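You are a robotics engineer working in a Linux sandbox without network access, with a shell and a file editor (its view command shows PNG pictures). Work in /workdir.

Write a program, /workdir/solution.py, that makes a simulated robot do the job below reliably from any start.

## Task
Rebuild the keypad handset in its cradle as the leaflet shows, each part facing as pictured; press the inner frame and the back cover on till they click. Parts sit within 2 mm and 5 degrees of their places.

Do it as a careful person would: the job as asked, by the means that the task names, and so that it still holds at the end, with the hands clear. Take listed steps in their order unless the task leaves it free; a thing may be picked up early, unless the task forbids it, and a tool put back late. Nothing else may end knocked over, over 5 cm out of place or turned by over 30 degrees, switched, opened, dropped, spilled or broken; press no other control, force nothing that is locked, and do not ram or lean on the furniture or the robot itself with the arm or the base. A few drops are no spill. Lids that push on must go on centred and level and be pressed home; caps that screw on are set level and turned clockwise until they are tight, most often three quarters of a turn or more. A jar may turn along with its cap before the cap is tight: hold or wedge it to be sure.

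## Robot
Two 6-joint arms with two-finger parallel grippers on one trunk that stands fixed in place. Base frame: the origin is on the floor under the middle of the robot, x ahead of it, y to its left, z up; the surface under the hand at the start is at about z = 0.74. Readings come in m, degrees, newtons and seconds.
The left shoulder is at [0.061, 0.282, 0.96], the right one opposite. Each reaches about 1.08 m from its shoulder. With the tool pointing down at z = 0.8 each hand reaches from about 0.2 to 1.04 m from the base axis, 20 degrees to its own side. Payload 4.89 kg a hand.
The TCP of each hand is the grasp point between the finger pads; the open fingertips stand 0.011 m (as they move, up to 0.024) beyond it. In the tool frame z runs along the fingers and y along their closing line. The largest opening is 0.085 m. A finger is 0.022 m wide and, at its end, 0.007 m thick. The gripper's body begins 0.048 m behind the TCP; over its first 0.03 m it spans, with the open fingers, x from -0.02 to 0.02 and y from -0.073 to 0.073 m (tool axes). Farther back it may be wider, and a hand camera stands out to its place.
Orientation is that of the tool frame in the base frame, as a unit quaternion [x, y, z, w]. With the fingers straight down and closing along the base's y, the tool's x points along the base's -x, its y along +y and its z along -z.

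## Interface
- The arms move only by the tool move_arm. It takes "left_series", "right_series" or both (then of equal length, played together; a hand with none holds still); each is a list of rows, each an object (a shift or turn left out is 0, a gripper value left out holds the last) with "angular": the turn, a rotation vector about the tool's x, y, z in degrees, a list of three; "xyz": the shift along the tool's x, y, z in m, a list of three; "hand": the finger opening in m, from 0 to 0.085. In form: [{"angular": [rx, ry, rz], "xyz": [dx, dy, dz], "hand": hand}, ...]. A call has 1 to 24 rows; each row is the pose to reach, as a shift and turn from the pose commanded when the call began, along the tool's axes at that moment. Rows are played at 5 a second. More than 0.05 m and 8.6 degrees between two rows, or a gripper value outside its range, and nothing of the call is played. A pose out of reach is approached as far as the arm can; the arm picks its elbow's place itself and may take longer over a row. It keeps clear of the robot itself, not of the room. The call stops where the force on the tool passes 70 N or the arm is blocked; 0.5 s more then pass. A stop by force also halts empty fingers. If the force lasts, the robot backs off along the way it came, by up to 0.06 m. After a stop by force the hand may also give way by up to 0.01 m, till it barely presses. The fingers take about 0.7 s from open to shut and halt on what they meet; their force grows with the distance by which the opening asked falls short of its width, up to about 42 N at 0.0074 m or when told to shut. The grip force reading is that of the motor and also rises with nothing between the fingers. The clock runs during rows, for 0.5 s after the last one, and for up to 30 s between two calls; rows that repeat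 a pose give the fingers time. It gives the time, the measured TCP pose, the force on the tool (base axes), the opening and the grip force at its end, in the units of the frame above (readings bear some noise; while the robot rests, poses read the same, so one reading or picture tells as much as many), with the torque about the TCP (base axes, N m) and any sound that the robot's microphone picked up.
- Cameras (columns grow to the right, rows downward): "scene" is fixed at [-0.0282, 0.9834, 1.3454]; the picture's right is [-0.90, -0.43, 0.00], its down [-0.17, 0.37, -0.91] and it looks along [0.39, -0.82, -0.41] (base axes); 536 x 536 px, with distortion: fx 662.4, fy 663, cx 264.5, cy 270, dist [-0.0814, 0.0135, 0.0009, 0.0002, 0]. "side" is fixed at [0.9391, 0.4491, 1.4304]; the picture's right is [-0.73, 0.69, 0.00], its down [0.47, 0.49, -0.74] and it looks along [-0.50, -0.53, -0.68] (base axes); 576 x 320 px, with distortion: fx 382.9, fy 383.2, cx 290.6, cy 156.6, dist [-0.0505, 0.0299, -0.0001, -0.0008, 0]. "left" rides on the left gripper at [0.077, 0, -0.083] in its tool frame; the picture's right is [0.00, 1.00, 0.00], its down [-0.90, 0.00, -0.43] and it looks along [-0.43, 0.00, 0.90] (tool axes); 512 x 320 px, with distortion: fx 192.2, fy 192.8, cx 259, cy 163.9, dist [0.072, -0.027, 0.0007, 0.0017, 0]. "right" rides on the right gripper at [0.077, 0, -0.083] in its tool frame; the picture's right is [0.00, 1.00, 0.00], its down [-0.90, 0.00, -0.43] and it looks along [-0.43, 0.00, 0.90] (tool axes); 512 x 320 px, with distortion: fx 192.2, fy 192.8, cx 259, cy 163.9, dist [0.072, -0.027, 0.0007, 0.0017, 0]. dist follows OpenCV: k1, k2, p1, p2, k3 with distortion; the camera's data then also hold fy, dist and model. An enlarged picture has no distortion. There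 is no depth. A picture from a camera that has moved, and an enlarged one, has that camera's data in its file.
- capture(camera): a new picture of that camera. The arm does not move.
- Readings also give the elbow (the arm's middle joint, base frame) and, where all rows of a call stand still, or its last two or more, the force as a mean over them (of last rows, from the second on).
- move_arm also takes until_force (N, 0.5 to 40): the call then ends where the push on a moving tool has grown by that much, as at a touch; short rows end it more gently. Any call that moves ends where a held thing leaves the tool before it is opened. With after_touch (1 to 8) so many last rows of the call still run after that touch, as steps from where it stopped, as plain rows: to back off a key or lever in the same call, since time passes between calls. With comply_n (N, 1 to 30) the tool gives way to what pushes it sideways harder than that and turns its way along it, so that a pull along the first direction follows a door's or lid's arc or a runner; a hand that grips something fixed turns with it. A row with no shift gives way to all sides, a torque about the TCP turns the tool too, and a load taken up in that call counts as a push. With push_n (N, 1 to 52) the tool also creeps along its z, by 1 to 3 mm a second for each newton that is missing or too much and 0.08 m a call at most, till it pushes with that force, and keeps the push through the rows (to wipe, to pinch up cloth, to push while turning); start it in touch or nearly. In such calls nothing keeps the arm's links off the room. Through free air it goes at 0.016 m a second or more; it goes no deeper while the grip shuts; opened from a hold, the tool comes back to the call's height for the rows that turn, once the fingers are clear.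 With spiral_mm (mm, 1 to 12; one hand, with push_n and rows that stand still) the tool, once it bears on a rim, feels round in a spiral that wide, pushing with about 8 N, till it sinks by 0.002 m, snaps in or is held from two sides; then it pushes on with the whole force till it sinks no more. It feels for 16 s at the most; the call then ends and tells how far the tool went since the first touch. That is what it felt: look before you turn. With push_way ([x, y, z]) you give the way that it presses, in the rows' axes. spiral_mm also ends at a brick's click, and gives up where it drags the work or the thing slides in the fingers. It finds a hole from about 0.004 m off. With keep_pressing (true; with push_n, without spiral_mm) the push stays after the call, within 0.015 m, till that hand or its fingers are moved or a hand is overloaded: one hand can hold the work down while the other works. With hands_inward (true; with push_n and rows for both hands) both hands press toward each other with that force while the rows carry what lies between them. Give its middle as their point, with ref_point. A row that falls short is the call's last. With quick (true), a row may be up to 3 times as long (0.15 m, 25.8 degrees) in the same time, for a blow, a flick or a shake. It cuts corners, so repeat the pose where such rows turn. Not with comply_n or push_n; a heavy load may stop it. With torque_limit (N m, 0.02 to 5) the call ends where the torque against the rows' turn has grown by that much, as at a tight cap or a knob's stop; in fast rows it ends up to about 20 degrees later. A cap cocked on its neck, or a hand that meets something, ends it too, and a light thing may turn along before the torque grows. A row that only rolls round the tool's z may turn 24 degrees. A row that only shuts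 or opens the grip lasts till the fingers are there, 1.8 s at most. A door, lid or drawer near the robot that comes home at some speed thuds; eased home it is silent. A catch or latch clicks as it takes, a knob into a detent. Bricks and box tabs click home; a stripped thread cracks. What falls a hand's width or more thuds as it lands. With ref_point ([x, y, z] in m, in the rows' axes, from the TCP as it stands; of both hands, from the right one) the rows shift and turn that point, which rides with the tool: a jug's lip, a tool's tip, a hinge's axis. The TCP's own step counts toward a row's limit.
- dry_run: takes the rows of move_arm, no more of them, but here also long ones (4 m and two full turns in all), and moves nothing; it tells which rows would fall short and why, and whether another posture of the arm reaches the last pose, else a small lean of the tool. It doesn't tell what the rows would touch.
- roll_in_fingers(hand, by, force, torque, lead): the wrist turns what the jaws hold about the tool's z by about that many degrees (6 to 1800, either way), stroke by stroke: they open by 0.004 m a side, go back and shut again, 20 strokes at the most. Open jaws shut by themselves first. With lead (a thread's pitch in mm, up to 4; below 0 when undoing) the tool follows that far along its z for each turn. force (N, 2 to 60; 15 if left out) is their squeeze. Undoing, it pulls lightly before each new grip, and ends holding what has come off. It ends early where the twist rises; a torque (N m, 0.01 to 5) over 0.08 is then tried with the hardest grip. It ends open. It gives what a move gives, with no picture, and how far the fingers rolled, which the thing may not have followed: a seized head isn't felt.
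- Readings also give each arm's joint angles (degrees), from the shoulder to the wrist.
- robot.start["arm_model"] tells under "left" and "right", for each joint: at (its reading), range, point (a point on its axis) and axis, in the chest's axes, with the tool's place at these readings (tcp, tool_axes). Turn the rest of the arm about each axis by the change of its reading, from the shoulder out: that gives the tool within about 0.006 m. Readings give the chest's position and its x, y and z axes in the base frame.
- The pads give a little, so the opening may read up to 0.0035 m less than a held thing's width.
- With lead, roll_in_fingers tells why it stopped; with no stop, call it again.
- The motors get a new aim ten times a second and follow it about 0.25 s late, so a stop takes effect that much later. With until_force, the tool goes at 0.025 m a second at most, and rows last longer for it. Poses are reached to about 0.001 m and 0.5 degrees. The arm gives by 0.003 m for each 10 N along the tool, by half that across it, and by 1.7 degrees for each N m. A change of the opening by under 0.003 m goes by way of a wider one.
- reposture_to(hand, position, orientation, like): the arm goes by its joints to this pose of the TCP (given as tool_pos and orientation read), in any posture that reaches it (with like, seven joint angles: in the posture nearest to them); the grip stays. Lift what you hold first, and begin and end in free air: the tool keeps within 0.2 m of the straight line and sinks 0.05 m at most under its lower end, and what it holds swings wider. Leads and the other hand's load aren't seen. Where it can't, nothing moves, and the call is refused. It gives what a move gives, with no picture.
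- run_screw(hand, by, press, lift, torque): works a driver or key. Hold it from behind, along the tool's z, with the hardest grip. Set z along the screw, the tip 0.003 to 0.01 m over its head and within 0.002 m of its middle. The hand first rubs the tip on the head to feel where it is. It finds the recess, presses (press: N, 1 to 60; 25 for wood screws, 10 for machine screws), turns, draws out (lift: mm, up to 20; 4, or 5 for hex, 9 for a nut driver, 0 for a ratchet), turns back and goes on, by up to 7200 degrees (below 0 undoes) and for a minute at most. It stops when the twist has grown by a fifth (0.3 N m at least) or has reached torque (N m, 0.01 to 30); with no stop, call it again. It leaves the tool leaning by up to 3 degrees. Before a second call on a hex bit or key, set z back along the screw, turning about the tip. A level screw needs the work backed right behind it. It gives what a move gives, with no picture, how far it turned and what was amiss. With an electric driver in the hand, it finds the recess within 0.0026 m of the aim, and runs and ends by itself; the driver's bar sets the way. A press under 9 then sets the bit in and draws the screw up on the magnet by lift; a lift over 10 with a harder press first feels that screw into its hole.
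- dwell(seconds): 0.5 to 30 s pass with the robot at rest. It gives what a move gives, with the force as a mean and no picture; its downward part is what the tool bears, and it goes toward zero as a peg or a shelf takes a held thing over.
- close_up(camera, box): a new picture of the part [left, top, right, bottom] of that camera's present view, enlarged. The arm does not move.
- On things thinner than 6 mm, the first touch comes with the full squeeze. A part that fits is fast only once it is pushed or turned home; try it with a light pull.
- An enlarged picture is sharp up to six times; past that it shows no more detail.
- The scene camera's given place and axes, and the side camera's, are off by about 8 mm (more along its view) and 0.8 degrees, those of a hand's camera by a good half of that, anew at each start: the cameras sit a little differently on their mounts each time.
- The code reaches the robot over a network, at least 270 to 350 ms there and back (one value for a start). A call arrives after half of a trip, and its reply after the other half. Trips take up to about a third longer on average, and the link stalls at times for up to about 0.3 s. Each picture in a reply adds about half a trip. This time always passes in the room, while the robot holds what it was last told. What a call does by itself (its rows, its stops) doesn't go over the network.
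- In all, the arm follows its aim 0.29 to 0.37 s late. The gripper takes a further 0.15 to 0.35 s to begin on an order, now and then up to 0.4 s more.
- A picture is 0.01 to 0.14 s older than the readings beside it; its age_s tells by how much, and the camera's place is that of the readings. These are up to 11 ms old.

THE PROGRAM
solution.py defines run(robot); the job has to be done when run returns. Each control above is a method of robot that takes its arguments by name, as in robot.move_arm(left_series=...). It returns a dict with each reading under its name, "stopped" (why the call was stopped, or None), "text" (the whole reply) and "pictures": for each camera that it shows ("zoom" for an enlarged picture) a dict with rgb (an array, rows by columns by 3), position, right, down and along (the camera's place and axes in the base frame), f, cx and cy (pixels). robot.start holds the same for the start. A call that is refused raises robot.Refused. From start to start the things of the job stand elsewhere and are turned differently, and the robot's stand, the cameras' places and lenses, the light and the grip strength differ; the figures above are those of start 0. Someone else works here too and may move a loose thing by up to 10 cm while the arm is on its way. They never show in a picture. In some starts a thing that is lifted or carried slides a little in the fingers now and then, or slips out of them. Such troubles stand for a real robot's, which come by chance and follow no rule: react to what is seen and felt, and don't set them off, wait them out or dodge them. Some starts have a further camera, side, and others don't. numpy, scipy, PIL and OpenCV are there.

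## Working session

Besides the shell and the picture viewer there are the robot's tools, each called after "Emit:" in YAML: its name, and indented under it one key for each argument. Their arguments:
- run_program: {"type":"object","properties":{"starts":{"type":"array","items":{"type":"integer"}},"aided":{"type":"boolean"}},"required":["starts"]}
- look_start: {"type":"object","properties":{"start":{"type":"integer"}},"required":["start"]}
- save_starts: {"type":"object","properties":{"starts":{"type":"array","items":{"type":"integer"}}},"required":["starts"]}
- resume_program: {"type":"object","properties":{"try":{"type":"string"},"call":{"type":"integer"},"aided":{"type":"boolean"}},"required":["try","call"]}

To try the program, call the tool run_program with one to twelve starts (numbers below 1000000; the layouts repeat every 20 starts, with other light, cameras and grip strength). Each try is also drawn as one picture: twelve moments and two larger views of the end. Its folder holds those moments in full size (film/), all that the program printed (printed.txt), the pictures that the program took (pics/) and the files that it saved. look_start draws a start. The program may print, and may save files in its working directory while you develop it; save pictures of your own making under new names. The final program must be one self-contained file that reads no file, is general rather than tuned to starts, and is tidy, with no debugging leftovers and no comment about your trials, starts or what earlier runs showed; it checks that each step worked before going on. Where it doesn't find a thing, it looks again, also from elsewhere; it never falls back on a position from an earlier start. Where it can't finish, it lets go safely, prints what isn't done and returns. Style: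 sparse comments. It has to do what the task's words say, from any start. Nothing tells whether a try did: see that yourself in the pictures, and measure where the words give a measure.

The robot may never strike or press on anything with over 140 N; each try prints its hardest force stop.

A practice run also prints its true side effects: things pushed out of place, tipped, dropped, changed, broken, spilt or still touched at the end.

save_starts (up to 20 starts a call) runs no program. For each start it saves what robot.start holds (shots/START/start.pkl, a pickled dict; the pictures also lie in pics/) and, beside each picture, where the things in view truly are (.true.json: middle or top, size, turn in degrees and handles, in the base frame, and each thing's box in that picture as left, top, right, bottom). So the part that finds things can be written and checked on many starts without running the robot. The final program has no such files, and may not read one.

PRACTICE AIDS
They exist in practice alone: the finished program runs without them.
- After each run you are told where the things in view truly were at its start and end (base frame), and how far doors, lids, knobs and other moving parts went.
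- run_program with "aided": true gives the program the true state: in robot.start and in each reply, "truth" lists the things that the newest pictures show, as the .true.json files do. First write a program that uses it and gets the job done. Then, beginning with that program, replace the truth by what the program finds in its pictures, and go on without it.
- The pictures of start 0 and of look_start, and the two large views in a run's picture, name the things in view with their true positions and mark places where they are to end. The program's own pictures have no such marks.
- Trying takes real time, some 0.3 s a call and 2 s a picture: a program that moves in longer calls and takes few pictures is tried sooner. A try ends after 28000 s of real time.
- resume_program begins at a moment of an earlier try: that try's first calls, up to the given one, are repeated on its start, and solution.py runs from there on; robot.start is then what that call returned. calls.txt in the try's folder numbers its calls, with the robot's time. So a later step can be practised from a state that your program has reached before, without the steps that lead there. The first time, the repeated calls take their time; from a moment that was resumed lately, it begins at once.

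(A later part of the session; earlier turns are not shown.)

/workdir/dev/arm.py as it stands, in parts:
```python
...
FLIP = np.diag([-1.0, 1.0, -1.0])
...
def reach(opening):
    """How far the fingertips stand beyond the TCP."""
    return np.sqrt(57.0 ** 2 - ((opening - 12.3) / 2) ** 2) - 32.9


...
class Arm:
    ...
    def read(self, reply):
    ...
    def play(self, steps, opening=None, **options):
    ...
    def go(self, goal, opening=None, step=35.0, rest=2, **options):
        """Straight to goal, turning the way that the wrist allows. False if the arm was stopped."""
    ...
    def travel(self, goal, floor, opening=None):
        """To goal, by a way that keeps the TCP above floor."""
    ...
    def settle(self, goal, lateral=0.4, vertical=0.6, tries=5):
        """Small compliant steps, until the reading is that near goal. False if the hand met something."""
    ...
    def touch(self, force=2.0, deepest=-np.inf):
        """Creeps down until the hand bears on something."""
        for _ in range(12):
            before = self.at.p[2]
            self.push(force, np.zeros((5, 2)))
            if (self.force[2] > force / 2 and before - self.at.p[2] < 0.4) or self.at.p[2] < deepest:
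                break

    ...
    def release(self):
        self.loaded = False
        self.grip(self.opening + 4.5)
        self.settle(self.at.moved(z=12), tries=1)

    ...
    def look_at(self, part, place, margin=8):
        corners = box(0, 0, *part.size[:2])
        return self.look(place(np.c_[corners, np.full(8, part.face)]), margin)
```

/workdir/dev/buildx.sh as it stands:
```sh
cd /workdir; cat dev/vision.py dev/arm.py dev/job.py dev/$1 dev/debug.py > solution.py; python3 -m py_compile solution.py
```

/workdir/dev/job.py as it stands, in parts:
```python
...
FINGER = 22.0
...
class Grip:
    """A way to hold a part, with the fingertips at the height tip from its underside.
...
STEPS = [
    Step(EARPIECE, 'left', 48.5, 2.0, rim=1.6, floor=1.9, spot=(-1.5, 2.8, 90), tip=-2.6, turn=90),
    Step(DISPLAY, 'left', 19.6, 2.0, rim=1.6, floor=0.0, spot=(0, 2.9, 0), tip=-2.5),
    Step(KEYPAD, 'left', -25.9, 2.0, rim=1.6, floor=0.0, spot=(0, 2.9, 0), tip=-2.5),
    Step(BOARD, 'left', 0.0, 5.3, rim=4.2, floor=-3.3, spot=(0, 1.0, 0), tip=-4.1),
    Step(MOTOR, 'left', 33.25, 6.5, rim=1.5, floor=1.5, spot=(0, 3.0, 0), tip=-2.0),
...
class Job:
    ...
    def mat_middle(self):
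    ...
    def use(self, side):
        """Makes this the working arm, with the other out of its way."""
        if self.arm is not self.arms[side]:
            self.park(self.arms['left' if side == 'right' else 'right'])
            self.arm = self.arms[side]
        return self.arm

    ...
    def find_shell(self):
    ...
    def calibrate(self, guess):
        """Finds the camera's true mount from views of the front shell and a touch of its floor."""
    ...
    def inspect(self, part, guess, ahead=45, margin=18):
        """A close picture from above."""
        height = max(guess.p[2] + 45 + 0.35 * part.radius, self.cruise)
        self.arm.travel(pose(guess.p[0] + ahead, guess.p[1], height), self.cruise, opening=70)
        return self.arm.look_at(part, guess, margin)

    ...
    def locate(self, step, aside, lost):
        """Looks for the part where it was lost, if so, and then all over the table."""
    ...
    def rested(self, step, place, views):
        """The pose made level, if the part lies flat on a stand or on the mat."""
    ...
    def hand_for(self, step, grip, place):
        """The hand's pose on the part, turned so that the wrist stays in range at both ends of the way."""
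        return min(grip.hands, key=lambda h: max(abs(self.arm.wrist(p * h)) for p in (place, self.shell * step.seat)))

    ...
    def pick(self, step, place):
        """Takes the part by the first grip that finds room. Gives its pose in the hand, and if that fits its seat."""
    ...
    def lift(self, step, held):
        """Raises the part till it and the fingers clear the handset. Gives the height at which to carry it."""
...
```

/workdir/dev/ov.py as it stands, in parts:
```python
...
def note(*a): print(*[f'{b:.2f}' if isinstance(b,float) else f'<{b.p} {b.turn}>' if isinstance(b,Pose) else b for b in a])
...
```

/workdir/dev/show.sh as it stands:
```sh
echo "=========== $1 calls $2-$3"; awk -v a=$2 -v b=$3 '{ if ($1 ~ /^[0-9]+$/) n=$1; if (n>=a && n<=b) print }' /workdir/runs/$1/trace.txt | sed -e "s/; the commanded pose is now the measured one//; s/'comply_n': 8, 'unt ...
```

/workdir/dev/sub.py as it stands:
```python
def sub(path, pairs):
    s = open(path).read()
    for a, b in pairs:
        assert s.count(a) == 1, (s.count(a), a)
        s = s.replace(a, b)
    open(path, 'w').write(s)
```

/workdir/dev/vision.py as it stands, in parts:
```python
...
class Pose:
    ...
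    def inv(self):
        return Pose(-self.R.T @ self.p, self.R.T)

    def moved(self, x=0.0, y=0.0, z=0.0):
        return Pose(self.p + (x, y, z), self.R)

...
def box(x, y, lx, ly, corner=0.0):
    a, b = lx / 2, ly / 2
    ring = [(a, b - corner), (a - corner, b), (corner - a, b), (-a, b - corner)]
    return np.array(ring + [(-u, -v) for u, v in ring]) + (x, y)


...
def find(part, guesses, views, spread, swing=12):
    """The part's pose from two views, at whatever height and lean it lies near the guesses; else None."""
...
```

```bash
cd /workdir && sh dev/show.sh 030_start40 372 407 | grep -v close_up | cut -c1-260 | head -60; sh dev/show.sh 030_start46 1436 1466 | grep -v close_up | cut -c1-200
```

```text
=========== 030_start40 calls 372-407
372 618.7 right 9 [ 110.3  -140.8  -146.16] [-0.14 -0.02  0.29] 0.085 {} -> [ 335.7 -122.2  958.4] [0.3, 1.0, -0.1] 0.085 0.0 []
374 622.5 right 10 [-157.79  141.28  144.  ] [-0.   -0.16 -0.17] 0.07 {} -> [492.7  21.1 814.7] [0.2, 0.1, 0.4] 0.07 0.0 []
376 624.8 right 4 [44.19 -2.3   0.43] [ 0.11  0.13 -0.17] 0.07 {} -> [448.7  16.  814.7] [-0.5, 1.9, 0.5] 0.07 0.0 []
378 629.2 right 13 [ -47.53 -340.1  -145.82] [0.1  0.13 0.32] 0.085 {} -> [ 499.1 -325.4  962.1] [0.1, 0.2, 0.4] 0.0853 0.1 []
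380 633.8 right 14 [-46.38 375.33 146.03] [ 0.08 -0.24 -0.06] 0.07 {} -> [546.4  53.7 813.4] [-0.4, 0.2, -0.1] 0.0699 0.1 []
382 636.1 right 4 [-43.87  -3.55  -3.08] [-0.01 -0.04 -0.07] 0.07 {} -> [590.2  49.2 815.9] [0.3, -0.3, -0.6] 0.0699 0.0 []
384 638.7 right 3 [  0.04  -0.02 -74.14] [0. 0. 0.] None {} -> [590.   47.9 890.8] [-0.1, 0.2, 0.3] 0.0699 0.0 []
385 642.5 right 14 [ 119.25 -377.2  -129.2 ] [ 0.    0.   -0.11] None {} -> [ 469.2 -329.4 1020.7] [-0.3, 0.8, -0.5] 0.0699 0.2 []
386 646.4 left 15 [ -77.5  -378.69  204.52] [-0.23  0.11 -0.46] 0.07 {} -> [545.   50.3 814.3] [0.1, -0.8, 0.1] 0.07 0.0 []
388 648.8 left 4 [-45.31  -0.39  -2.48] [ 0.25 -0.31  0.17] 0.07 {} -> [590.6  50.7 816.9] [-0.3, -0.8, -0.4] 0.07 0.1 []
390 651.7 left 4 [ 33.54  -0.36 -12.25] [-0.19 -0.03  0.16] 0.07 {} -> [557.1  49.8 828.6] [0.4, 0.4, 0.7] 0.07 0.0 []
392 655.9 left 14 [  48.99 -375.45 -130.28] [-0.18 -0.05  0.15] 0.085 {} -> [ 516.6 -262.5  934.8] [3.2, 7.3, -2.2] 0.085 0.1 ['left hand out of reach, approached as far as the arm can: row 11 (row 11: the arm would meet the other
393 659.3 left 12 [-26.24 314.88 112.43] [-1.03 -0.57 -0.69] 0.07 {} -> [543.2  51.7 824.7] [0.3, 0.4, 0.7] 0.0697 0.0 []
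395 661.7 left 4 [-47.17  -1.95   8.72] [1.   0.74 0.27] 0.07 {} -> [591.   50.8 817.2] [0.3, 1.1, -0.3] 0.0697 0.1 []
397 664.6 left 4 [45.49 -0.6   0.78] [ 0.47 -0.01  0.23] 0.07 {} -> [545.6  48.5 817.2] [-0.8, -0.8, -0.9] 0.0697 0.1 []
399 667.0 left 4 [-44.78   1.67   0.78] [-0.17 -0.1  -0.26] 0.07 {} -> [589.9  50.6 816.4] [0.5, 0.1, 0.5] 0.0697 0.0 []
401 669.7 left 3 [ 32.57  -0.31 -12.75] [-0.16 -0.05  0.22] 0.07 {} -> [557.7  50.5 829.3] [-0.1, 0.5, 0.6] 0.0697 0.0 []
403 674.0 left 12 [  29.1  -312.92 -131.4 ] [ 0.1   0.29 -0.23] 0.085 {} -> [ 530.5 -260.2  957.1] [1.1, 13.0, -3.8] 0.085 0.2 []
405 679.0 left 17 [ 19.04 520.61 -19.02] [-1.77  0.27 -1.24] 0.085 {} -> [506.5 259.  978.5] [0.9, -0.2, -0.2] 0.085 0.1 []
406 682.0 left 10 [ -34.12 -214.52  155.83] [ 1.6  -0.46  1.6 ] 0.07 {} -> [544.1  51.4 815.9] [0.0, 0.0, 0.1] 0.0701 0.0 []
[373 v124 619s] ---- vibration motor ((0.22 [448.55  18.74 755.08] 0) (0.18 [447.35  35.14 755.08] 0) (0.16 [447.35  49.54 755.08] 0))
[377 v126 625s] find vibration motor 2 <[447.93  17.6  757.73] [0. 0. 0.]> 0.00 0.30
[377 v126 625s] find vibration motor 5 <[447.8   17.87 758.43] [0. 0. 0.]> 0.00 0.30
[379 v127 629s] ---- vibration motor ((0.17 [ 378.95 -256.06  755.08] 0) (0.16 [ 378.95 -230.46  755.08] 0) (0.16 [ 378.95 -246.06  755.08] 0))
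[379 v127 629s] MISS it was not found
[383 v129 636s] find vibration motor 2 <[548.18  50.36 765.41] [-0.15  0.07 -0.48]> 0.16 -0.61
[383 v129 636s] find vibration motor 5 <[537.58  39.2  736.54] [ 0.01 -0.04 -0.48]> 0.00 -0.17
[383 v129 636s] RESULT vibration motor None
[389 v131 649s] find vibration motor 2 <[548.64  50.21 764.83] [-0.13  0.05 -0.48]> 0.16 -0.62
[389 v131 649s] find vibration motor 5 <[548.02  51.53 804.81] [ 0.04 -0.06 -0.48]> 0.00 -0.12
[389 v131 649s] RESULT vibration motor None
[391 v132 652s] track <[ 0.17 -0.13  0.  ] [-0.   -0.    0.03]> 0.95 [512.2   50.23 761.98]
[392 v132 656s]    >> (left hand out of reach, approached as far as the arm can: row 11 (row 11: the arm would meet the other arm; short by 0.033 m and 0.0 degrees))
[392 v132 656s] MISS the left arm did not reach its pose
[396 v134 662s] find vibration motor 2 <[548.16  50.31 765.55] [-0.12  0.04 -0.45]> 0.16 -0.59
[396 v134 662s] find vibration motor 5 <[548.22  42.37 806.65] [ 0.01  0.01 -0.45]> 0.00 -0.18
[396 v134 662s] RESULT vibration motor None
[400 v136 667s] find vibration motor 2 <[547.    50.44 769.61] [-0.15  0.11 -0.45]> 0.16 -0.62
[400 v136 667s] find vibration motor 5 <[547.67  51.53 804.84] [ 0.06 -0.07 -0.45]> 0.00 -0.10
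[400 v136 667s] RESULT vibration motor None
[402 v137 670s] track <[-0.17 -0.02 -0.  ] [ 0. -0.  0.]> 0.96 [512.03  50.22 761.98]
[404 v138 674s] ---- vibration motor ((0.14 [ 467.8  -269.7   755.08] 0) (0.14 [ 512.2  -269.7   755.08] 0) (0.13 [ 486.6  -269.3   755.08] 0))
[405 v138 679s] MISS the left arm did not reach its pose
=========== 030_start46 calls 1436-1466
1437 2609.2 right 2 [1.09 4.14 0.65] [  8.07  -0.56 -10.64] 0.058 {} -> [619.5 -19.2 814.6] [0.2, 0.2, 0.6] 0.0579 0.0 []
1438 2610.9 right 3 [-1.25  1.53 21.49] [-0.04 -0.26 -0.15] 0.058 {} -> [619.5 -20.7 792.5] [0.7, 1.3, 0.6] 0.0579 0.0 []
1440 2613.4 right 5 [-1.43  0.01 17.21] [0. 0. 0.] None {C} -> [621.4 -21.9 785. ] [-0.1, -1.2, 0.0] 0.0579 0.0 ["stopped in row 5 (right hand): the force on the tool changed by as much as was asked; 
1441 2615.5 right 5 [0. 0. 0.] [0. 0. 0.] None {'push_n': 1.5, 'push_way': [0.0030245504681852085, 0.13462250129523576, 0.9908923424063182]} -> [621.4 -21.7 785.1] [-0.4, -0.7, 2.7] 0.0579 0.1 []
1442 2616.8 right 1 [ 0.28  0.23 -8.1 ] [0.25 0.37 0.26] None {} -> [619.4 -20.3 792.3] [0.6, -0.3, -0.4] 0.0579 0.0 []
1443 2618.7 right 4 [  0.1   -2.99 -21.48] [0. 0. 0.] None {} -> [619.4 -20.4 814.5] [0.6, 0.5, -0.5] 0.0579 0.0 []
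1444 2620.7 right 5 [ -6.73  67.94 -26.04] [-7.93  0.46 10.46] 0.07 {} -> [614.2  49.5 829.4] [-0.1, -0.3, -0.7] 0.07 0.0 []
1446 2623.1 right 4 [-44.07   1.05  -1.4 ] [-0.35 -0.01  0.14] 0.07 {} -> [656.4  50.7 831.2] [0.7, -0.1, 0.4] 0.07 0.1 []
1448 2636.5 right 4 [43.14  0.09  0.26] [0.04 0.06 0.15] 0.07 {} -> [613.5  51.2 830.7] [0.3, -0.4, 0.0] 0.07 0.1 []
1450 2638.9 right 4 [-44.71  -0.87  -0.28] [0.05 0.07 0.17] 0.07 {} -> [658.9  50.4 831.4] [-0.2, 0.1, 0.3] 0.07 0.2 []
1452 2653.2 right 7 [  28.86  -70.83 -128.75] [ 0.06  0.14 -0.33] 0.085 {} -> [631.7 -19.2 960.6] [0.3, -0.3, -0.2] 0.0852 0.0 []
1454 2657.3 right 7 [-36.47  -4.5  145.31] [-0.08 -0.13  0.16] 0.07 {} -> [666.4 -24.5 815.7] [0.1, 1.2, 0.3] 0.0702 0.0 []
1456 2659.9 right 4 [43.71  0.94  0.83] [-0.05 -0.11  0.18] 0.07 {} -> [622.7 -24.  815.3] [1.0, 0.3, 0.6] 0.0702 0.2 []
1458 2664.6 right 2 [2.04 3.38 1.33] [  7.59  -0.58 -10.98] 0.058 {} -> [620.8 -19.7 813.1] [0.0, -0.5, 0.3] 0.0582 0.1 []
1459 2666.3 right 3 [ 0.26  1.64 20.43] [ 0.23 -0.1   0.08] 0.058 {} -> [621.4 -22.1 792.5] [0.5, -0.1, -0.7] 0.0582 0.1 []
1461 2669.1 right 5 [ 0.15  1.62 16.87] [0. 0. 0.] None {C} -> [621.7 -21.8 784.2] [-0.7, -1.2, 3.0] 0.0582 0.0 ["stopped in row 5 (right hand): the force on the tool changed by as much as was asked; 
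1462 2671.1 right 5 [0. 0. 0.] [0. 0. 0.] None {'push_n': 1.5, 'push_way': [0.0036151885963419724, 0.13268102466375342, 0.9911521962370811]} -> [621.7 -21.7 784.3] [0.1, -0.7, 2.2] 0.0582 0.1 []
1463 2672.9 right 2 [0. 0. 0.] [0. 0. 0.] 0.047856690230287026 {} -> [621.6 -21.2 785.6] [-0.3, -0.1, 2.6] 0.0482 0.8 []
1464 2674.2 right 12 [ 0.16  6.14 45.18] [0. 0. 0.] None {'until_force': 2} -> [621.7 -21.2 785.9] [0.0, 0.8, 1.5] 0.048 0.6 ["stopped in row 2 (right hand): the force on the tool changed by as much a
1465 2675.9 right 2 [0. 0. 0.] [0. 0. 0.] 0.0525 {} -> [621.6 -21.2 785.9] [0.0, 0.7, -0.4] 0.053 0.1 []
1466 2677.7 right 4 [ -0.04  -1.62 -11.89] [0. 0. 0.] None {C} -> [620.7 -21.7 797. ] [-0.2, -0.1, -0.4] 0.053 0.0 []
[1436 v557 2604s] find back cover 4 <[621.82 -26.21 751.61] [-7.98 -0.59 10.63]> 0.83 0.53
[1436 v557 2604s] LIES <[621.82 -26.21 751.61] [-7.98 -0.59 10.63]>
[1439 v558 2611s] before <[621.98 -26.02 751.39] [-8.13 -0.73 10.71]> 0.85 0 True 50.00
[1440 v558 2613s] met something [0.05 0.72 9.46] [-0.1 -1.2  0. ] 1.29
[1442 v558 2617s] MISS the fingers found no room beside it
[1447 v560 2623s] find back cover 2 <[611.09  51.92 762.24] [0.22 0.24 0.  ]> 0.19 -0.21
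[1447 v560 2623s] find back cover 13 <[619.15  -2.28 752.39] [-21.3    7.06   0.39]> 0.12 0.28
[1447 v560 2623s] RESULT back cover None
[1451 v562 2639s] find back cover 2 <[611.3   51.98 762.4 ] [0.28 0.36 0.05]> 0.18 -0.25
[1451 v562 2639s] find back cover 13 <[617.28  18.92 771.74] [27.27  5.49 -2.08]> 0.04 0.28
[1451 v562 2639s] RESULT back cover None
[1453 v563 2653s] ---- back cover ((0.62 [622.73 -23.73 748.08] 12) (0.06 [656.07  11.27 748.08] 84) (0.06 [587.73 -30.4  748.08] -168))
[1457 v565 2660s] find back cover 4 <[621.81 -26.03 751.09] [-7.45 -0.81 10.61]> 0.80 0.55
[1457 v565 2660s] LIES <[621.81 -26.03 751.09] [-7.45 -0.81 10.61]>
[1460 v566 2666s] before <[622.03 -26.09 751.36] [-8.01 -0.79 10.69]> 0.85 0 True 50.00
[1461 v566 2669s] met something [0.32 0.95 8.68] [-0.7 -1.2  3. ] 2.02
[1463 v566 2673s] gripped 48.20 0.80 1.84
[1463 v566 2673s] MISS the fingers do not hold it
```

```bash
cd /workdir && cat > dev/e11.py <<'EOF'

def _exp(self):
    self.middle = self.mat_middle()
    arm = self.use('right')
    self.shell = self.calibrate(self.find_shell())
    self.cruise = self.shell.p[2] + 52
    step = STEPS[8]
    part = step.part
    place = self.locate(step, 0, None)
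    held, fits = self.pick(step, place)
    target = place.moved(y=36, z=-7)
    hand = target * held.inv()
    arm.travel(hand.moved(z=12), self.lift(step, held)); arm.touch(2); arm.release()
    place = target
    for lean, force, turn in ((0, 1.5, 0), (0, 12, 0), (15, 2, 0), (35, 2, 0), (35, 8, 0), (0, 25, 0), (0, 3, 90)):
        views = [self.inspect(part, place, a) for a in (45, 0)]
        p = find(part, [place], views, 15, swing=30)
        if p is None:
            note('lost'); break
        place = self.rested(step, p, views)
        g = Grip(part, 0, turn, along=-np.sign(lean) * 11 * np.cos(np.radians(lean)) * 0 , lean=lean)
        hand = place * self.hand_for(step, g, place)
        if lean:
            tips = hand(np.c_[box(0, 0, FINGER, 0), np.full(8, -reach(g.width))])
            low = tips[tips[:, 2].argmin()]
            hand = hand.moved(*(place.p - low)[:2])
        arm.travel(hand.moved(z=8), self.cruise, opening=g.width + 6)
        arm.settle(hand.moved(z=1), 0.6, 0.6)
        arm.touch(min(force, 3))
        note('VARIANT', lean, force, turn, arm.at.p - hand.p, arm.force, arm.opening)
        for w in (1, 2.5, 4, 6):
            try:
                arm.play([np.zeros(6)] * 6, g.width - w, push_n=force, push_way=(FLIP @ -arm.at.R[2]).tolist())
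            except Miss as m:
                note(m)
            note('   close', g.width - w, arm.opening, arm.squeeze, arm.force, arm.at.p - hand.p)
            if arm.squeeze > 4: break
        arm.look_at(part, place)
        try:
            arm.go(arm.at.moved(z=6), step=3)
        except Miss as m:
            note(m)
        note('   lifted', arm.opening, arm.squeeze)
        arm.look_at(part, place)
        try:
            arm.touch(1.5)
        except Miss as m:
            note(m)
        arm.release()
Job.run = _exp
EOF
sh dev/buildx.sh e11.py
```

```text
(no output)
```

Emit:
run_program:
  starts: [41]
  aided: true

```text
start 41: the program ran to its end; ended at 322 s after 183 calls; force stops 0; side effects: none; picture: runs/031_start41/film.png
truly, at the start (base frame, m): white keypad middle [0.363, 0.145, 0.756], turned -90.0 degrees; silver display middle [0.463, 0.145, 0.756], turned -90.0 degrees; small black earpiece middle [0.488, 0.215, 0.756], turned -90.0 degrees; green main board middle [0.413, 0.295, 0.756], turned -90.0 degrees; square phone camera middle [0.413, 0.215, 0.758], turned -90.0 degrees; round vibration motor middle [0.338, 0.215, 0.757], turned -90.0 degrees; gold loudspeaker middle [0.493, -0.12, 0.757], turned -90.0 degrees; orange sim card middle [0.428, -0.12, 0.755], turned -90.0 degrees; yellow battery middle [0.343, -0.12, 0.758], turned -90.0 degrees; grey inner frame middle [0.413, -0.045, 0.759], turned -90.0 degrees; blue back cover middle [0.399, -0.234, 0.755], turned 8.0 degrees; keypad phone leaflet middle [0.706, -0.022, 0.873], turned -103.0 degrees; blue front shell middle [0.413, 0.05, 0.767], turned -90.0 degrees; aluminium cradle middle [0.413, 0.05, 0.757], turned -90.0 degrees; green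 work board middle [0.413, 0.05, 0.747], turned -90.0 degrees
truly, at the end (base frame, m): white keypad middle [0.363, 0.145, 0.756], turned -90.0 degrees; silver display middle [0.463, 0.145, 0.756], turned -90.0 degrees; small black earpiece middle [0.488, 0.215, 0.756], turned -90.0 degrees; green main board middle [0.413, 0.295, 0.756], turned -90.0 degrees; square phone camera middle [0.413, 0.215, 0.758], turned -90.0 degrees; round vibration motor middle [0.338, 0.215, 0.757], turned -90.0 degrees; gold loudspeaker middle [0.493, -0.12, 0.757], turned -90.0 degrees; orange sim card middle [0.427, -0.089, 0.748], turned -100.0 degrees; yellow battery middle [0.343, -0.12, 0.758], turned -90.0 degrees; grey inner frame middle [0.42, -0.063, 0.759], turned -95.0 degrees; blue back cover middle [0.399, -0.234, 0.755], turned 8.0 degrees; blue front shell middle [0.413, 0.05, 0.767], turned -90.0 degrees; aluminium cradle middle [0.413, 0.05, 0.757], turned -90.0 degrees; green work board middle [0.413, 0.05, 0.747], turned -90.0 degrees; keypad phone leaflet middle [0.706, -0.022, 0.873], turned -103.0 degrees
```

```bash
cd /workdir; grep -A100 gripped runs/031_start41/log.txt | grep -v find | cut -c1-170; grep "TRUE.*sim" runs/031_start41/trace.txt
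```

```text
[32 v10 66s] gripped 15.20 11.60 5.15
[43 v12 82s] LIES <[428.32 -84.24 747.73] [ 0.   -0.   -1.53]>
[46 v12 88s] VARIANT 0 1.50 0 [-0.22 -0.36  8.08] [-0.4 -0.9  3.3] 21.00
[47 v12 91s]    close 14.00 14.50 0.10 [ 1.1 -0.5  0.4] [-0.22 -0.36  8.08]
[48 v12 93s]    close 12.50 12.60 0.20 [ 0.3 -0.3  2.5] [-0.22  0.04  7.68]
[49 v12 95s]    close 11.00 10.80 0.00 [-0.2  0.9  2.4] [-0.32 -0.26  7.28]
[50 v12 98s]    close 9.00 9.20 0.00 [-0.9 -0.8  0.2] [-0.12  0.14  6.28]
[52 v13 100s]    lifted 9.20 0.00
[63 v16 115s] LIES <[428.31 -84.15 747.73] [-0.  -0.  -1.6]>
[67 v16 124s] VARIANT 0 12 0 [-0.51 -0.45  7.98] [-0.4 -1.3  2.7] 21.10
[68 v16 126s]    close 14.00 14.00 0.00 [-2.4 -1.8 12.2] [-0.21  0.05  6.08]
[69 v16 129s]    close 12.50 12.10 0.10 [-0.6 -0.8 12.4] [-0.11  0.45  5.58]
[70 v16 131s]    close 11.00 10.60 0.50 [-0.7  0.6 12.7] [0.19 0.35 5.58]
[71 v16 134s]    close 9.00 8.10 0.00 [-1.3  0.   9.5] [-0.51  0.05  1.38]
[73 v17 137s]    lifted 8.10 0.10
[83 v20 150s] LIES <[428.49 -84.32 747.73] [ 0.   -0.   -1.48]>
[90 v20 162s] VARIANT 15 2 0 [ 0.5  -0.59  2.36] [ 1.  -1.1  3.3] 20.60
[91 v20 165s]    close 14.00 14.00 0.10 [0.1 0.1 1.6] [-0.3   0.01  2.86]
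[92 v20 167s]    close 12.50 11.90 0.00 [0.5 0.2 1.5] [-0.4  -0.29  1.16]
[93 v20 169s]    close 11.00 11.50 0.00 [-0.7 -0.4  2.6] [-0.3  -0.29  0.96]
[94 v20 171s]    close 9.00 8.00 0.00 [0.  0.1 0.5] [-0.3   0.21  1.26]
[96 v21 174s]    lifted 8.00 0.10
[107 v24 189s] LIES <[428.89 -83.52 747.73] [-0.    0.   -5.97]>
[113 v24 200s] VARIANT 35 2 0 [-0.17 -0.18  0.63] [ 0.  -2.6  3.4] 21.30
[114 v24 203s]    close 14.00 14.00 0.00 [-0.9 -1.6  1.7] [-0.27  0.12  0.43]
[115 v24 205s]    >> (stopped in row 3 (right hand): the held thing left the tool; the commanded pose is now the measured one)
[115 v24 205s] it slipped out of the fingers
[115 v24 205s]    close 12.50 14.70 5.80 [-0.3  0.1  0. ] [0.13 0.22 0.63]
[117 v25 207s]    lifted 14.70 10.90
[131 v28 229s] LIES <[428.9  -83.55 747.73] [-0.    0.   -5.83]>
[134 v28 236s] VARIANT 35 8 0 [ 0.13 -0.27  3.43] [0.2 0.8 2.2] 21.00
[135 v28 238s]    close 14.00 13.90 0.10 [-1.4 -1.1  7.3] [0.73 0.03 2.23]
[136 v28 240s]    close 12.50 12.30 0.10 [ 0.5 -0.8  6.5] [0.73 0.03 2.03]
[137 v28 243s]    close 11.00 11.10 0.00 [ 1.6 -0.3  7.2] [0.73 0.33 2.03]
[138 v28 245s]    close 9.00 8.50 0.40 [1.1 0.7 6. ] [0.73 0.33 1.93]
[140 v29 247s]    lifted 8.60 0.00
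[150 v32 261s] LIES <[428.82 -83.66 747.73] [-0.    0.   -5.57]>
[153 v32 268s] VARIANT 0 25 0 [ 0.08 -0.14  6.58] [ 0.6 -1.4  2.2] 20.50
[154 v32 270s]    close 14.00 15.50 1.70 [-3.9  3.3 22.7] [0.58 2.16 5.38]
[155 v32 272s]    close 12.50 15.50 9.70 [-3.4 -0.1 21. ] [0.78 1.26 2.98]
[157 v33 275s]    >> (stopped in row 5 (right hand): the held thing left the tool; the commanded pose is now the measured one)
[157 v33 275s] it slipped out of the fingers
[157 v33 275s]    lifted 12.40 0.00
[167 v36 289s] LIES <[428.07 -89.45 747.73] [  0.    -0.   -10.08]>
[171 v36 300s] VARIANT 0 3 90 [ 0.23 -0.95  8.42] [-0.7  0.1  2.2] 31.10
[172 v36 303s]    close 24.00 24.40 0.60 [ 1.7 -1.2  2.4] [ 0.93 -1.25  8.62]
[173 v36 305s]    close 22.50 22.70 0.30 [2.1 0.8 3.5] [ 1.33 -1.15  8.72]
[174 v36 307s]    close 21.00 20.80 0.70 [ 2.8 -0.2  3.3] [ 1.03 -1.35  8.92]
[175 v36 309s]    close 19.00 19.40 1.00 [ 1.8 -0.4  2.3] [ 1.33 -1.35  8.92]
[177 v37 312s]    lifted 19.10 0.00
      TRUE orange sim card [ 428. -120.  755.] (-90.0, 0)
      TRUE orange sim card [428. -84. 748.] (-91.0, 0)
      TRUE orange sim card [429. -84. 748.] (-96.0, 0)
      TRUE orange sim card [429. -84. 750.] (-95.0, 4)
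      TRUE orange sim card [429. -83. 756.] (-95.0, 4)
      TRUE orange sim card [429. -84. 748.] (-96.0, 0)
      TRUE orange sim card [429. -84. 748.] (-95.0, 0)
      TRUE orange sim card [428. -90. 748.] (-100.0, 0)
      TRUE orange sim card [427. -89. 748.] (-100.0, 0)
```

```bash
cd /workdir && python3 - <<'EOF'
exec(open('/workdir/dev/sub.py').read())
sub('/workdir/dev/e11.py', [("target = place.moved(y=36, z=-7)","target = place.moved(x=33, y=-5, z=-7)\n    for arm_ in (arm,): arm_.play = lambda *a, _p=arm_.play, **k: _quiet(_p, a, k)"),
("for lean, force, turn in ((0, 1.5, 0), (0, 12, 0), (15, 2, 0), (35, 2, 0), (35, 8, 0), (0, 25, 0), (0, 3, 90)):",
 "V = [(0, 1.5, 0), (0, 6, 0), (0, 15, 0), (10, 1.5, 0), (20, 1.5, 0), (35, 1.5, 0), (20, 6, 0)]\n    np.random.default_rng(int(self.robot.start['left_tool_pos'][0] * 1e4)).shuffle(V)\n    for lean, force, turn in V:"),
("for w in (1, 2.5, 4, 6):","for w in (1, 2, 3, 4, 6):"),
("Job.run = _exp","""def _quiet(p, a, k):
    try: p(*a, **k)
    except Miss as m: note(m)
Job.run = _exp""")])
EOF
sh dev/buildx.sh e11.py
```

```text
(no output)
```

Emit:
run_program:
  starts: [42,45]
  aided: true

```text
start 42: the program ran to its end; ended at 334 s after 198 calls; force stops 0; side effects: none; picture: runs/032_start42/film.png
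truly, at the start (base frame, m): white keypad middle [0.363, 0.045, 0.756], turned -90.0 degrees; silver display middle [0.463, 0.045, 0.756], turned -90.0 degrees; small black earpiece middle [0.488, 0.115, 0.756], turned -90.0 degrees; green main board middle [0.413, 0.195, 0.756], turned -90.0 degrees; square phone camera middle [0.413, 0.115, 0.758], turned -90.0 degrees; round vibration motor middle [0.338, 0.115, 0.757], turned -90.0 degrees; gold loudspeaker middle [0.493, -0.22, 0.757], turned -90.0 degrees; orange sim card middle [0.428, -0.22, 0.755], turned -90.0 degrees; yellow battery middle [0.343, -0.22, 0.758], turned -90.0 degrees; grey inner frame middle [0.413, -0.145, 0.759], turned -90.0 degrees; blue back cover middle [0.345, -0.334, 0.755], turned -4.0 degrees; keypad phone leaflet middle [0.717, -0.092, 0.873], turned -89.0 degrees; blue front shell middle [0.413, -0.05, 0.767], turned -90.0 degrees; aluminium cradle middle [0.413, -0.05, 0.757], turned -90.0 degrees; green work board middle [0.413, -0.05, 0.747], turned -90.0 degrees; yellow spares carton middle [0.917, -0.522, 0.815], turned -86.0 degrees
truly, at the end (base frame, m): white keypad middle [0.363, 0.045, 0.756], turned -90.0 degrees; silver display middle [0.463, 0.045, 0.756], turned -90.0 degrees; small black earpiece middle [0.488, 0.115, 0.756], turned -90.0 degrees; green main board middle [0.413, 0.195, 0.756], turned -90.0 degrees; square phone camera middle [0.413, 0.115, 0.758], turned -90.0 degrees; round vibration motor middle [0.338, 0.115, 0.757], turned -90.0 degrees; gold loudspeaker middle [0.493, -0.22, 0.757], turned -90.0 degrees; orange sim card middle [0.461, -0.223, 0.748], turned -89.0 degrees; yellow battery middle [0.343, -0.22, 0.758], turned -90.0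 degrees; grey inner frame middle [0.413, -0.145, 0.759], turned -90.0 degrees; blue back cover middle [0.345, -0.334, 0.755], turned -4.0 degrees; blue front shell middle [0.413, -0.05, 0.767], turned -90.0 degrees; aluminium cradle middle [0.413, -0.05, 0.757], turned -90.0 degrees; green work board middle [0.413, -0.05, 0.747], turned -90.0 degrees; keypad phone leaflet middle [0.717, -0.092, 0.873], turned -89.0 degrees

start 45: the program ran to its end; ended at 350 s after 198 calls; force stops 0; side effects: none; picture: runs/032_start45/film.png
truly, at the start (base frame, m): white keypad middle [0.413, 0.045, 0.756], turned -90.0 degrees; silver display middle [0.513, 0.045, 0.756], turned -90.0 degrees; small black earpiece middle [0.538, 0.115, 0.756], turned -90.0 degrees; green main board middle [0.463, 0.195, 0.756], turned -90.0 degrees; square phone camera middle [0.463, 0.115, 0.758], turned -90.0 degrees; round vibration motor middle [0.388, 0.115, 0.757], turned -90.0 degrees; gold loudspeaker middle [0.543, -0.22, 0.757], turned -90.0 degrees; orange sim card middle [0.478, -0.22, 0.755], turned -90.0 degrees; yellow battery middle [0.393, -0.22, 0.758], turned -90.0 degrees; grey inner frame middle [0.463, -0.145, 0.759], turned -90.0 degrees; blue back cover middle [0.568, -0.333, 0.755], turned 1.0 degrees; keypad phone leaflet middle [0.758, -0.028, 0.873], turned -94.0 degrees; yellow spares carton middle [0.967, -0.522, 0.815], turned -86.0 degrees; blue front shell middle [0.463, -0.05, 0.767], turned -90.0 degrees; aluminium cradle middle [0.463, -0.05, 0.757], turned -90.0 degrees; green work board middle [0.463, -0.05, 0.747], turned -90.0 degrees
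truly, at the end (base frame, m): white keypad middle [0.413, 0.045, 0.756], turned -90.0 degrees; silver display middle [0.513, 0.045, 0.756], turned -90.0 degrees; small black earpiece middle [0.538, 0.115, 0.756], turned -90.0 degrees; green main board middle [0.463, 0.195, 0.756], turned -90.0 degrees; square phone camera middle [0.463, 0.115, 0.758], turned -90.0 degrees; round vibration motor middle [0.388, 0.115, 0.757], turned -90.0 degrees; gold loudspeaker middle [0.543, -0.22, 0.757], turned -90.0 degrees; orange sim card middle [0.515, -0.23, 0.748], turned -100.0 degrees; yellow battery middle [0.393, -0.22, 0.758], turned -90.0 degrees; grey inner frame middle [0.463, -0.145, 0.759], turned -90.0 degrees; blue back cover middle [0.568, -0.333, 0.755], turned 1.0 degrees; blue front shell middle [0.463, -0.05, 0.767], turned -90.0 degrees; aluminium cradle middle [0.463, -0.05, 0.757], turned -90.0 degrees; green work board middle [0.463, -0.05, 0.747], turned -90.0 degrees; keypad phone leaflet middle [0.758, -0.028, 0.873], turned -94.0 degrees
```

```bash
cd /workdir; for s in 42 45; do grep -A100 gripped runs/032_start$s/log.txt | grep -v "find\|>>" | sed 's/^\[[^]]*\]//' | cut -c1-100; done
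```

```text
 gripped 14.70 8.70 5.38
 LIES <[ 460.77 -225.59  747.93] [ 0.   -0.   -0.43]>
 VARIANT 0 6 0 [ 0.03 -0.01 -0.02] [-1.2 -0.7  2.5] 20.70
    close 14.00 14.00 2.20 [-0.9 -0.7  6.6] [0.23 0.19 0.18]
    close 13.00 13.50 0.80 [-3.  -0.6  5.5] [0.33 0.19 0.18]
    close 12.00 11.30 1.00 [ 0.4 -0.8  5.5] [0.23 0.39 0.88]
    close 11.00 11.30 0.50 [ 0.4 -0.8  5.7] [0.13 0.49 0.88]
    close 9.00 9.30 0.00 [0.  1.1 5.5] [ 0.33 -0.21  0.88]
    lifted 9.50 0.00
 LIES <[ 460.97 -225.27  747.93] [ 0.   -0.   -0.15]>
 VARIANT 10 1.50 0 [0.38 0.16 0.04] [ 0.1 -0.3  3.5] 21.20
    close 14.00 14.50 0.80 [-0.6 -0.9  2.5] [ 0.48 -0.04  0.14]
    close 13.00 14.50 4.30 [-0.7  0.5  3.6] [0.38 0.06 0.14]
    lifted 14.50 5.20
 LIES <[ 461.18 -224.25  747.93] [ 0.   -0.   -0.47]>
 VARIANT 0 1.50 0 [-0.08  0.45 -0.12] [-0.7 -0.3  3. ] 21.30
    close 14.00 14.50 0.00 [0.4 0.3 0. ] [-0.18  0.25  0.18]
    close 13.00 13.60 0.60 [-0.7 -0.2  2.3] [-0.08  0.15  0.38]
    close 12.00 12.10 0.00 [-0.3 -0.7  2.6] [0.42 0.15 0.78]
    close 11.00 10.80 0.10 [-0.6  0.3  3. ] [0.32 0.15 0.88]
    close 9.00 10.20 0.00 [-0.5  0.3  2. ] [0.12 0.05 0.88]
    lifted 10.20 0.10
 LIES <[ 461.36 -224.53  747.93] [ 0.  -0.  -0.2]>
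 VARIANT 0 15 0 [ 0.34 -0.27  0.08] [ 0.  -0.5  3.2] 20.60
    close 14.00 11.60 1.80 [-1.3 -1.6 13.4] [ 0.74 -0.17  0.68]
    close 13.00 12.80 0.30 [-0.4 -0.6 13.8] [0.94 0.33 0.58]
    close 12.00 10.80 2.20 [-1.6 -1.9 15.8] [1.14 0.23 0.68]
 it slipped out of the fingers
    close 11.00 10.60 0.00 [0.6 0.2 2.2] [1.24 0.33 1.18]
    close 9.00 7.70 2.50 [-0.4 -1.1 14.2] [2.04 0.53 0.58]
    lifted 6.40 0.00
 it slipped out of the fingers
 LIES <[ 462.08 -223.64  747.93] [ 0.    0.   -0.15]>
 VARIANT 20 1.50 0 [-0.08  0.33  0.07] [-0.6 -0.1  2.8] 21.00
    close 14.00 14.50 0.10 [-0.6 -0.1  3.4] [-0.08  0.33  0.27]
 it slipped out of the fingers
    close 13.00 14.90 3.80 [-0.3  0.6  0.1] [0.12 0.63 0.57]
    close 12.00 14.40 6.60 [0.7 0.4 0.8] [0.32 0.63 0.37]
    lifted 14.40 7.30
 LIES <[ 461.87 -223.29  747.93] [ 0.  -0.   0.6]>
 VARIANT 20 6 0 [ 0.23 -0.48 -0.03] [-0.6 -0.7  3.2] 21.00
    close 14.00 14.00 5.30 [-0.6 -1.7  5.6] [ 0.33 -0.58  0.17]
    lifted 14.00 6.00
 LIES <[ 461.44 -223.16  747.93] [ 0.   -0.    0.62]>
 VARIANT 35 1.50 0 [0.26 0.21 0.13] [-1.3  0.7  3.7] 20.70
    close 14.00 14.70 1.20 [1.2 0.  1. ] [0.46 0.21 0.33]
    close 13.00 13.90 3.20 [ 0.6 -0.8  0.7] [-0.34  0.21  0.33]
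    close 12.00 13.90 5.00 [-1.1 -0.2  2.8] [-0.24  0.21  0.33]
    lifted 13.90 4.70
 gripped 14.60 8.70 5.68
 LIES <[ 511.9  -225.43  748.03] [ 0.   -0.   -0.01]>
 VARIANT 0 1.50 0 [ 0.4   0.63 -0.12] [0.2 0.  2.1] 20.90
    close 14.00 13.80 0.00 [-0.5 -0.5  3. ] [0.4  0.33 0.08]
    close 13.00 12.90 0.50 [ 0.5 -0.6 -0.2] [-0.1  -0.47  0.28]
    close 12.00 12.90 0.10 [-0.2  0.5  0.1] [-0.1  -0.47  0.28]
    close 11.00 10.40 0.00 [0.  0.5 1.4] [-0.1   0.23  1.08]
    close 9.00 9.10 0.10 [0.  0.2 0.5] [-0.3   0.33  1.08]
    lifted 9.10 0.00
 LIES <[ 512.02 -225.34  748.03] [ 0.   -0.   -1.32]>
 VARIANT 0 6 0 [-0.22  0.14 -0.22] [-0.3 -0.2  3.3] 21.00
    close 14.00 14.60 0.80 [-1.5 -1.   8.6] [-0.22 -0.06 -0.02]
    close 13.00 12.60 0.00 [-1.6  0.4  6.7] [0.28 0.14 0.68]
    close 12.00 12.60 0.00 [-0.3  0.3  6.3] [ 0.58 -0.06  0.78]
    close 11.00 10.10 0.20 [-0.1 -0.4  6.3] [0.78 0.04 0.88]
    close 9.00 10.10 0.00 [-0.6 -1.1  6.2] [0.78 0.14 0.88]
    lifted 10.40 0.10
 LIES <[ 512.7  -224.91  748.03] [ 0.   -0.   -0.37]>
 VARIANT 20 1.50 0 [ 0.5  -0.   -0.23] [-1.1 -0.2  2.8] 21.00
    close 14.00 14.20 0.20 [ 0.2 -0.4  3.8] [ 0.6  -0.1  -0.03]
 it slipped out of the fingers
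    close 13.00 12.30 0.00 [-0.1  0.6  1.2] [0.9  0.5  0.97]
    close 12.00 12.30 0.00 [-0.7  0.1  0.2] [0.9  0.4  1.07]
    close 11.00 11.10 0.00 [ 0.5 -0.7  2.4] [1.   0.3  0.87]
    close 9.00 9.40 0.00 [0.  1.6 0.7] [1.2  0.2  1.07]
    lifted 9.30 0.10
 LIES <[ 513.27 -231.49  748.03] [ 0.   -0.   -8.06]>
 VARIANT 0 15 0 [-0.17 -0.21 -0.12] [-0.5 -0.5  3.4] 20.60
    close 14.00 11.80 3.50 [-1.  -0.3 12.5] [ 0.13 -0.01  0.38]
 it slipped out of the fingers
    close 13.00 15.90 0.20 [-2.   0.4  4. ] [-0.07 -0.11  0.08]
    close 12.00 13.10 5.70 [-2.2 -1.2 14.8] [0.53 0.69 0.08]
 it slipped out of the fingers
    lifted 15.10 0.10
 LIES <[ 514.05 -231.29  748.03] [ 0.   -0.   -8.23]>
 VARIANT 35 1.50 0 [-0.01  0.37 -0.07] [-1.  -0.3  2.2] 20.90
    close 14.00 14.50 1.20 [-0.5  1.   2.8] [0.29 0.27 0.03]
    close 13.00 13.90 3.70 [ 0.8 -0.1  0.4] [0.39 0.17 0.13]
    close 12.00 13.90 6.80 [-0.7  0.1  2.9] [0.39 0.17 0.03]
    lifted 13.90 6.10
 LIES <[ 514.44 -231.39  748.03] [ 0.   -0.   -8.17]>
 VARIANT 20 6 0 [-0.26  0.39 -0.13] [-0.6  0.9  1.9] 20.80
    close 14.00 14.50 0.40 [1.7 1.6 6.2] [0.24 0.39 0.07]
 it slipped out of the fingers
    close 13.00 13.50 1.30 [ 0.4 -0.1 -0.5] [ 0.64 -0.01  0.77]
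    close 12.00 13.20 4.50 [-1.2 -0.4  5.8] [ 0.74 -0.11 -0.03]
    lifted 13.70 5.00
 LIES <[ 515.58 -230.35  748.03] [ 0.   -0.   -9.19]>
 VARIANT 10 1.50 0 [ 0.38 -0.11 -0.06] [-0.7  0.2  3.3] 21.20
    close 14.00 14.80 3.10 [-0.7 -0.3  3.1] [0.28 0.09 0.04]
    close 13.00 14.80 6.20 [-0.5 -0.6  0.3] [0.38 0.09 0.14]
    lifted 14.80 6.30
```

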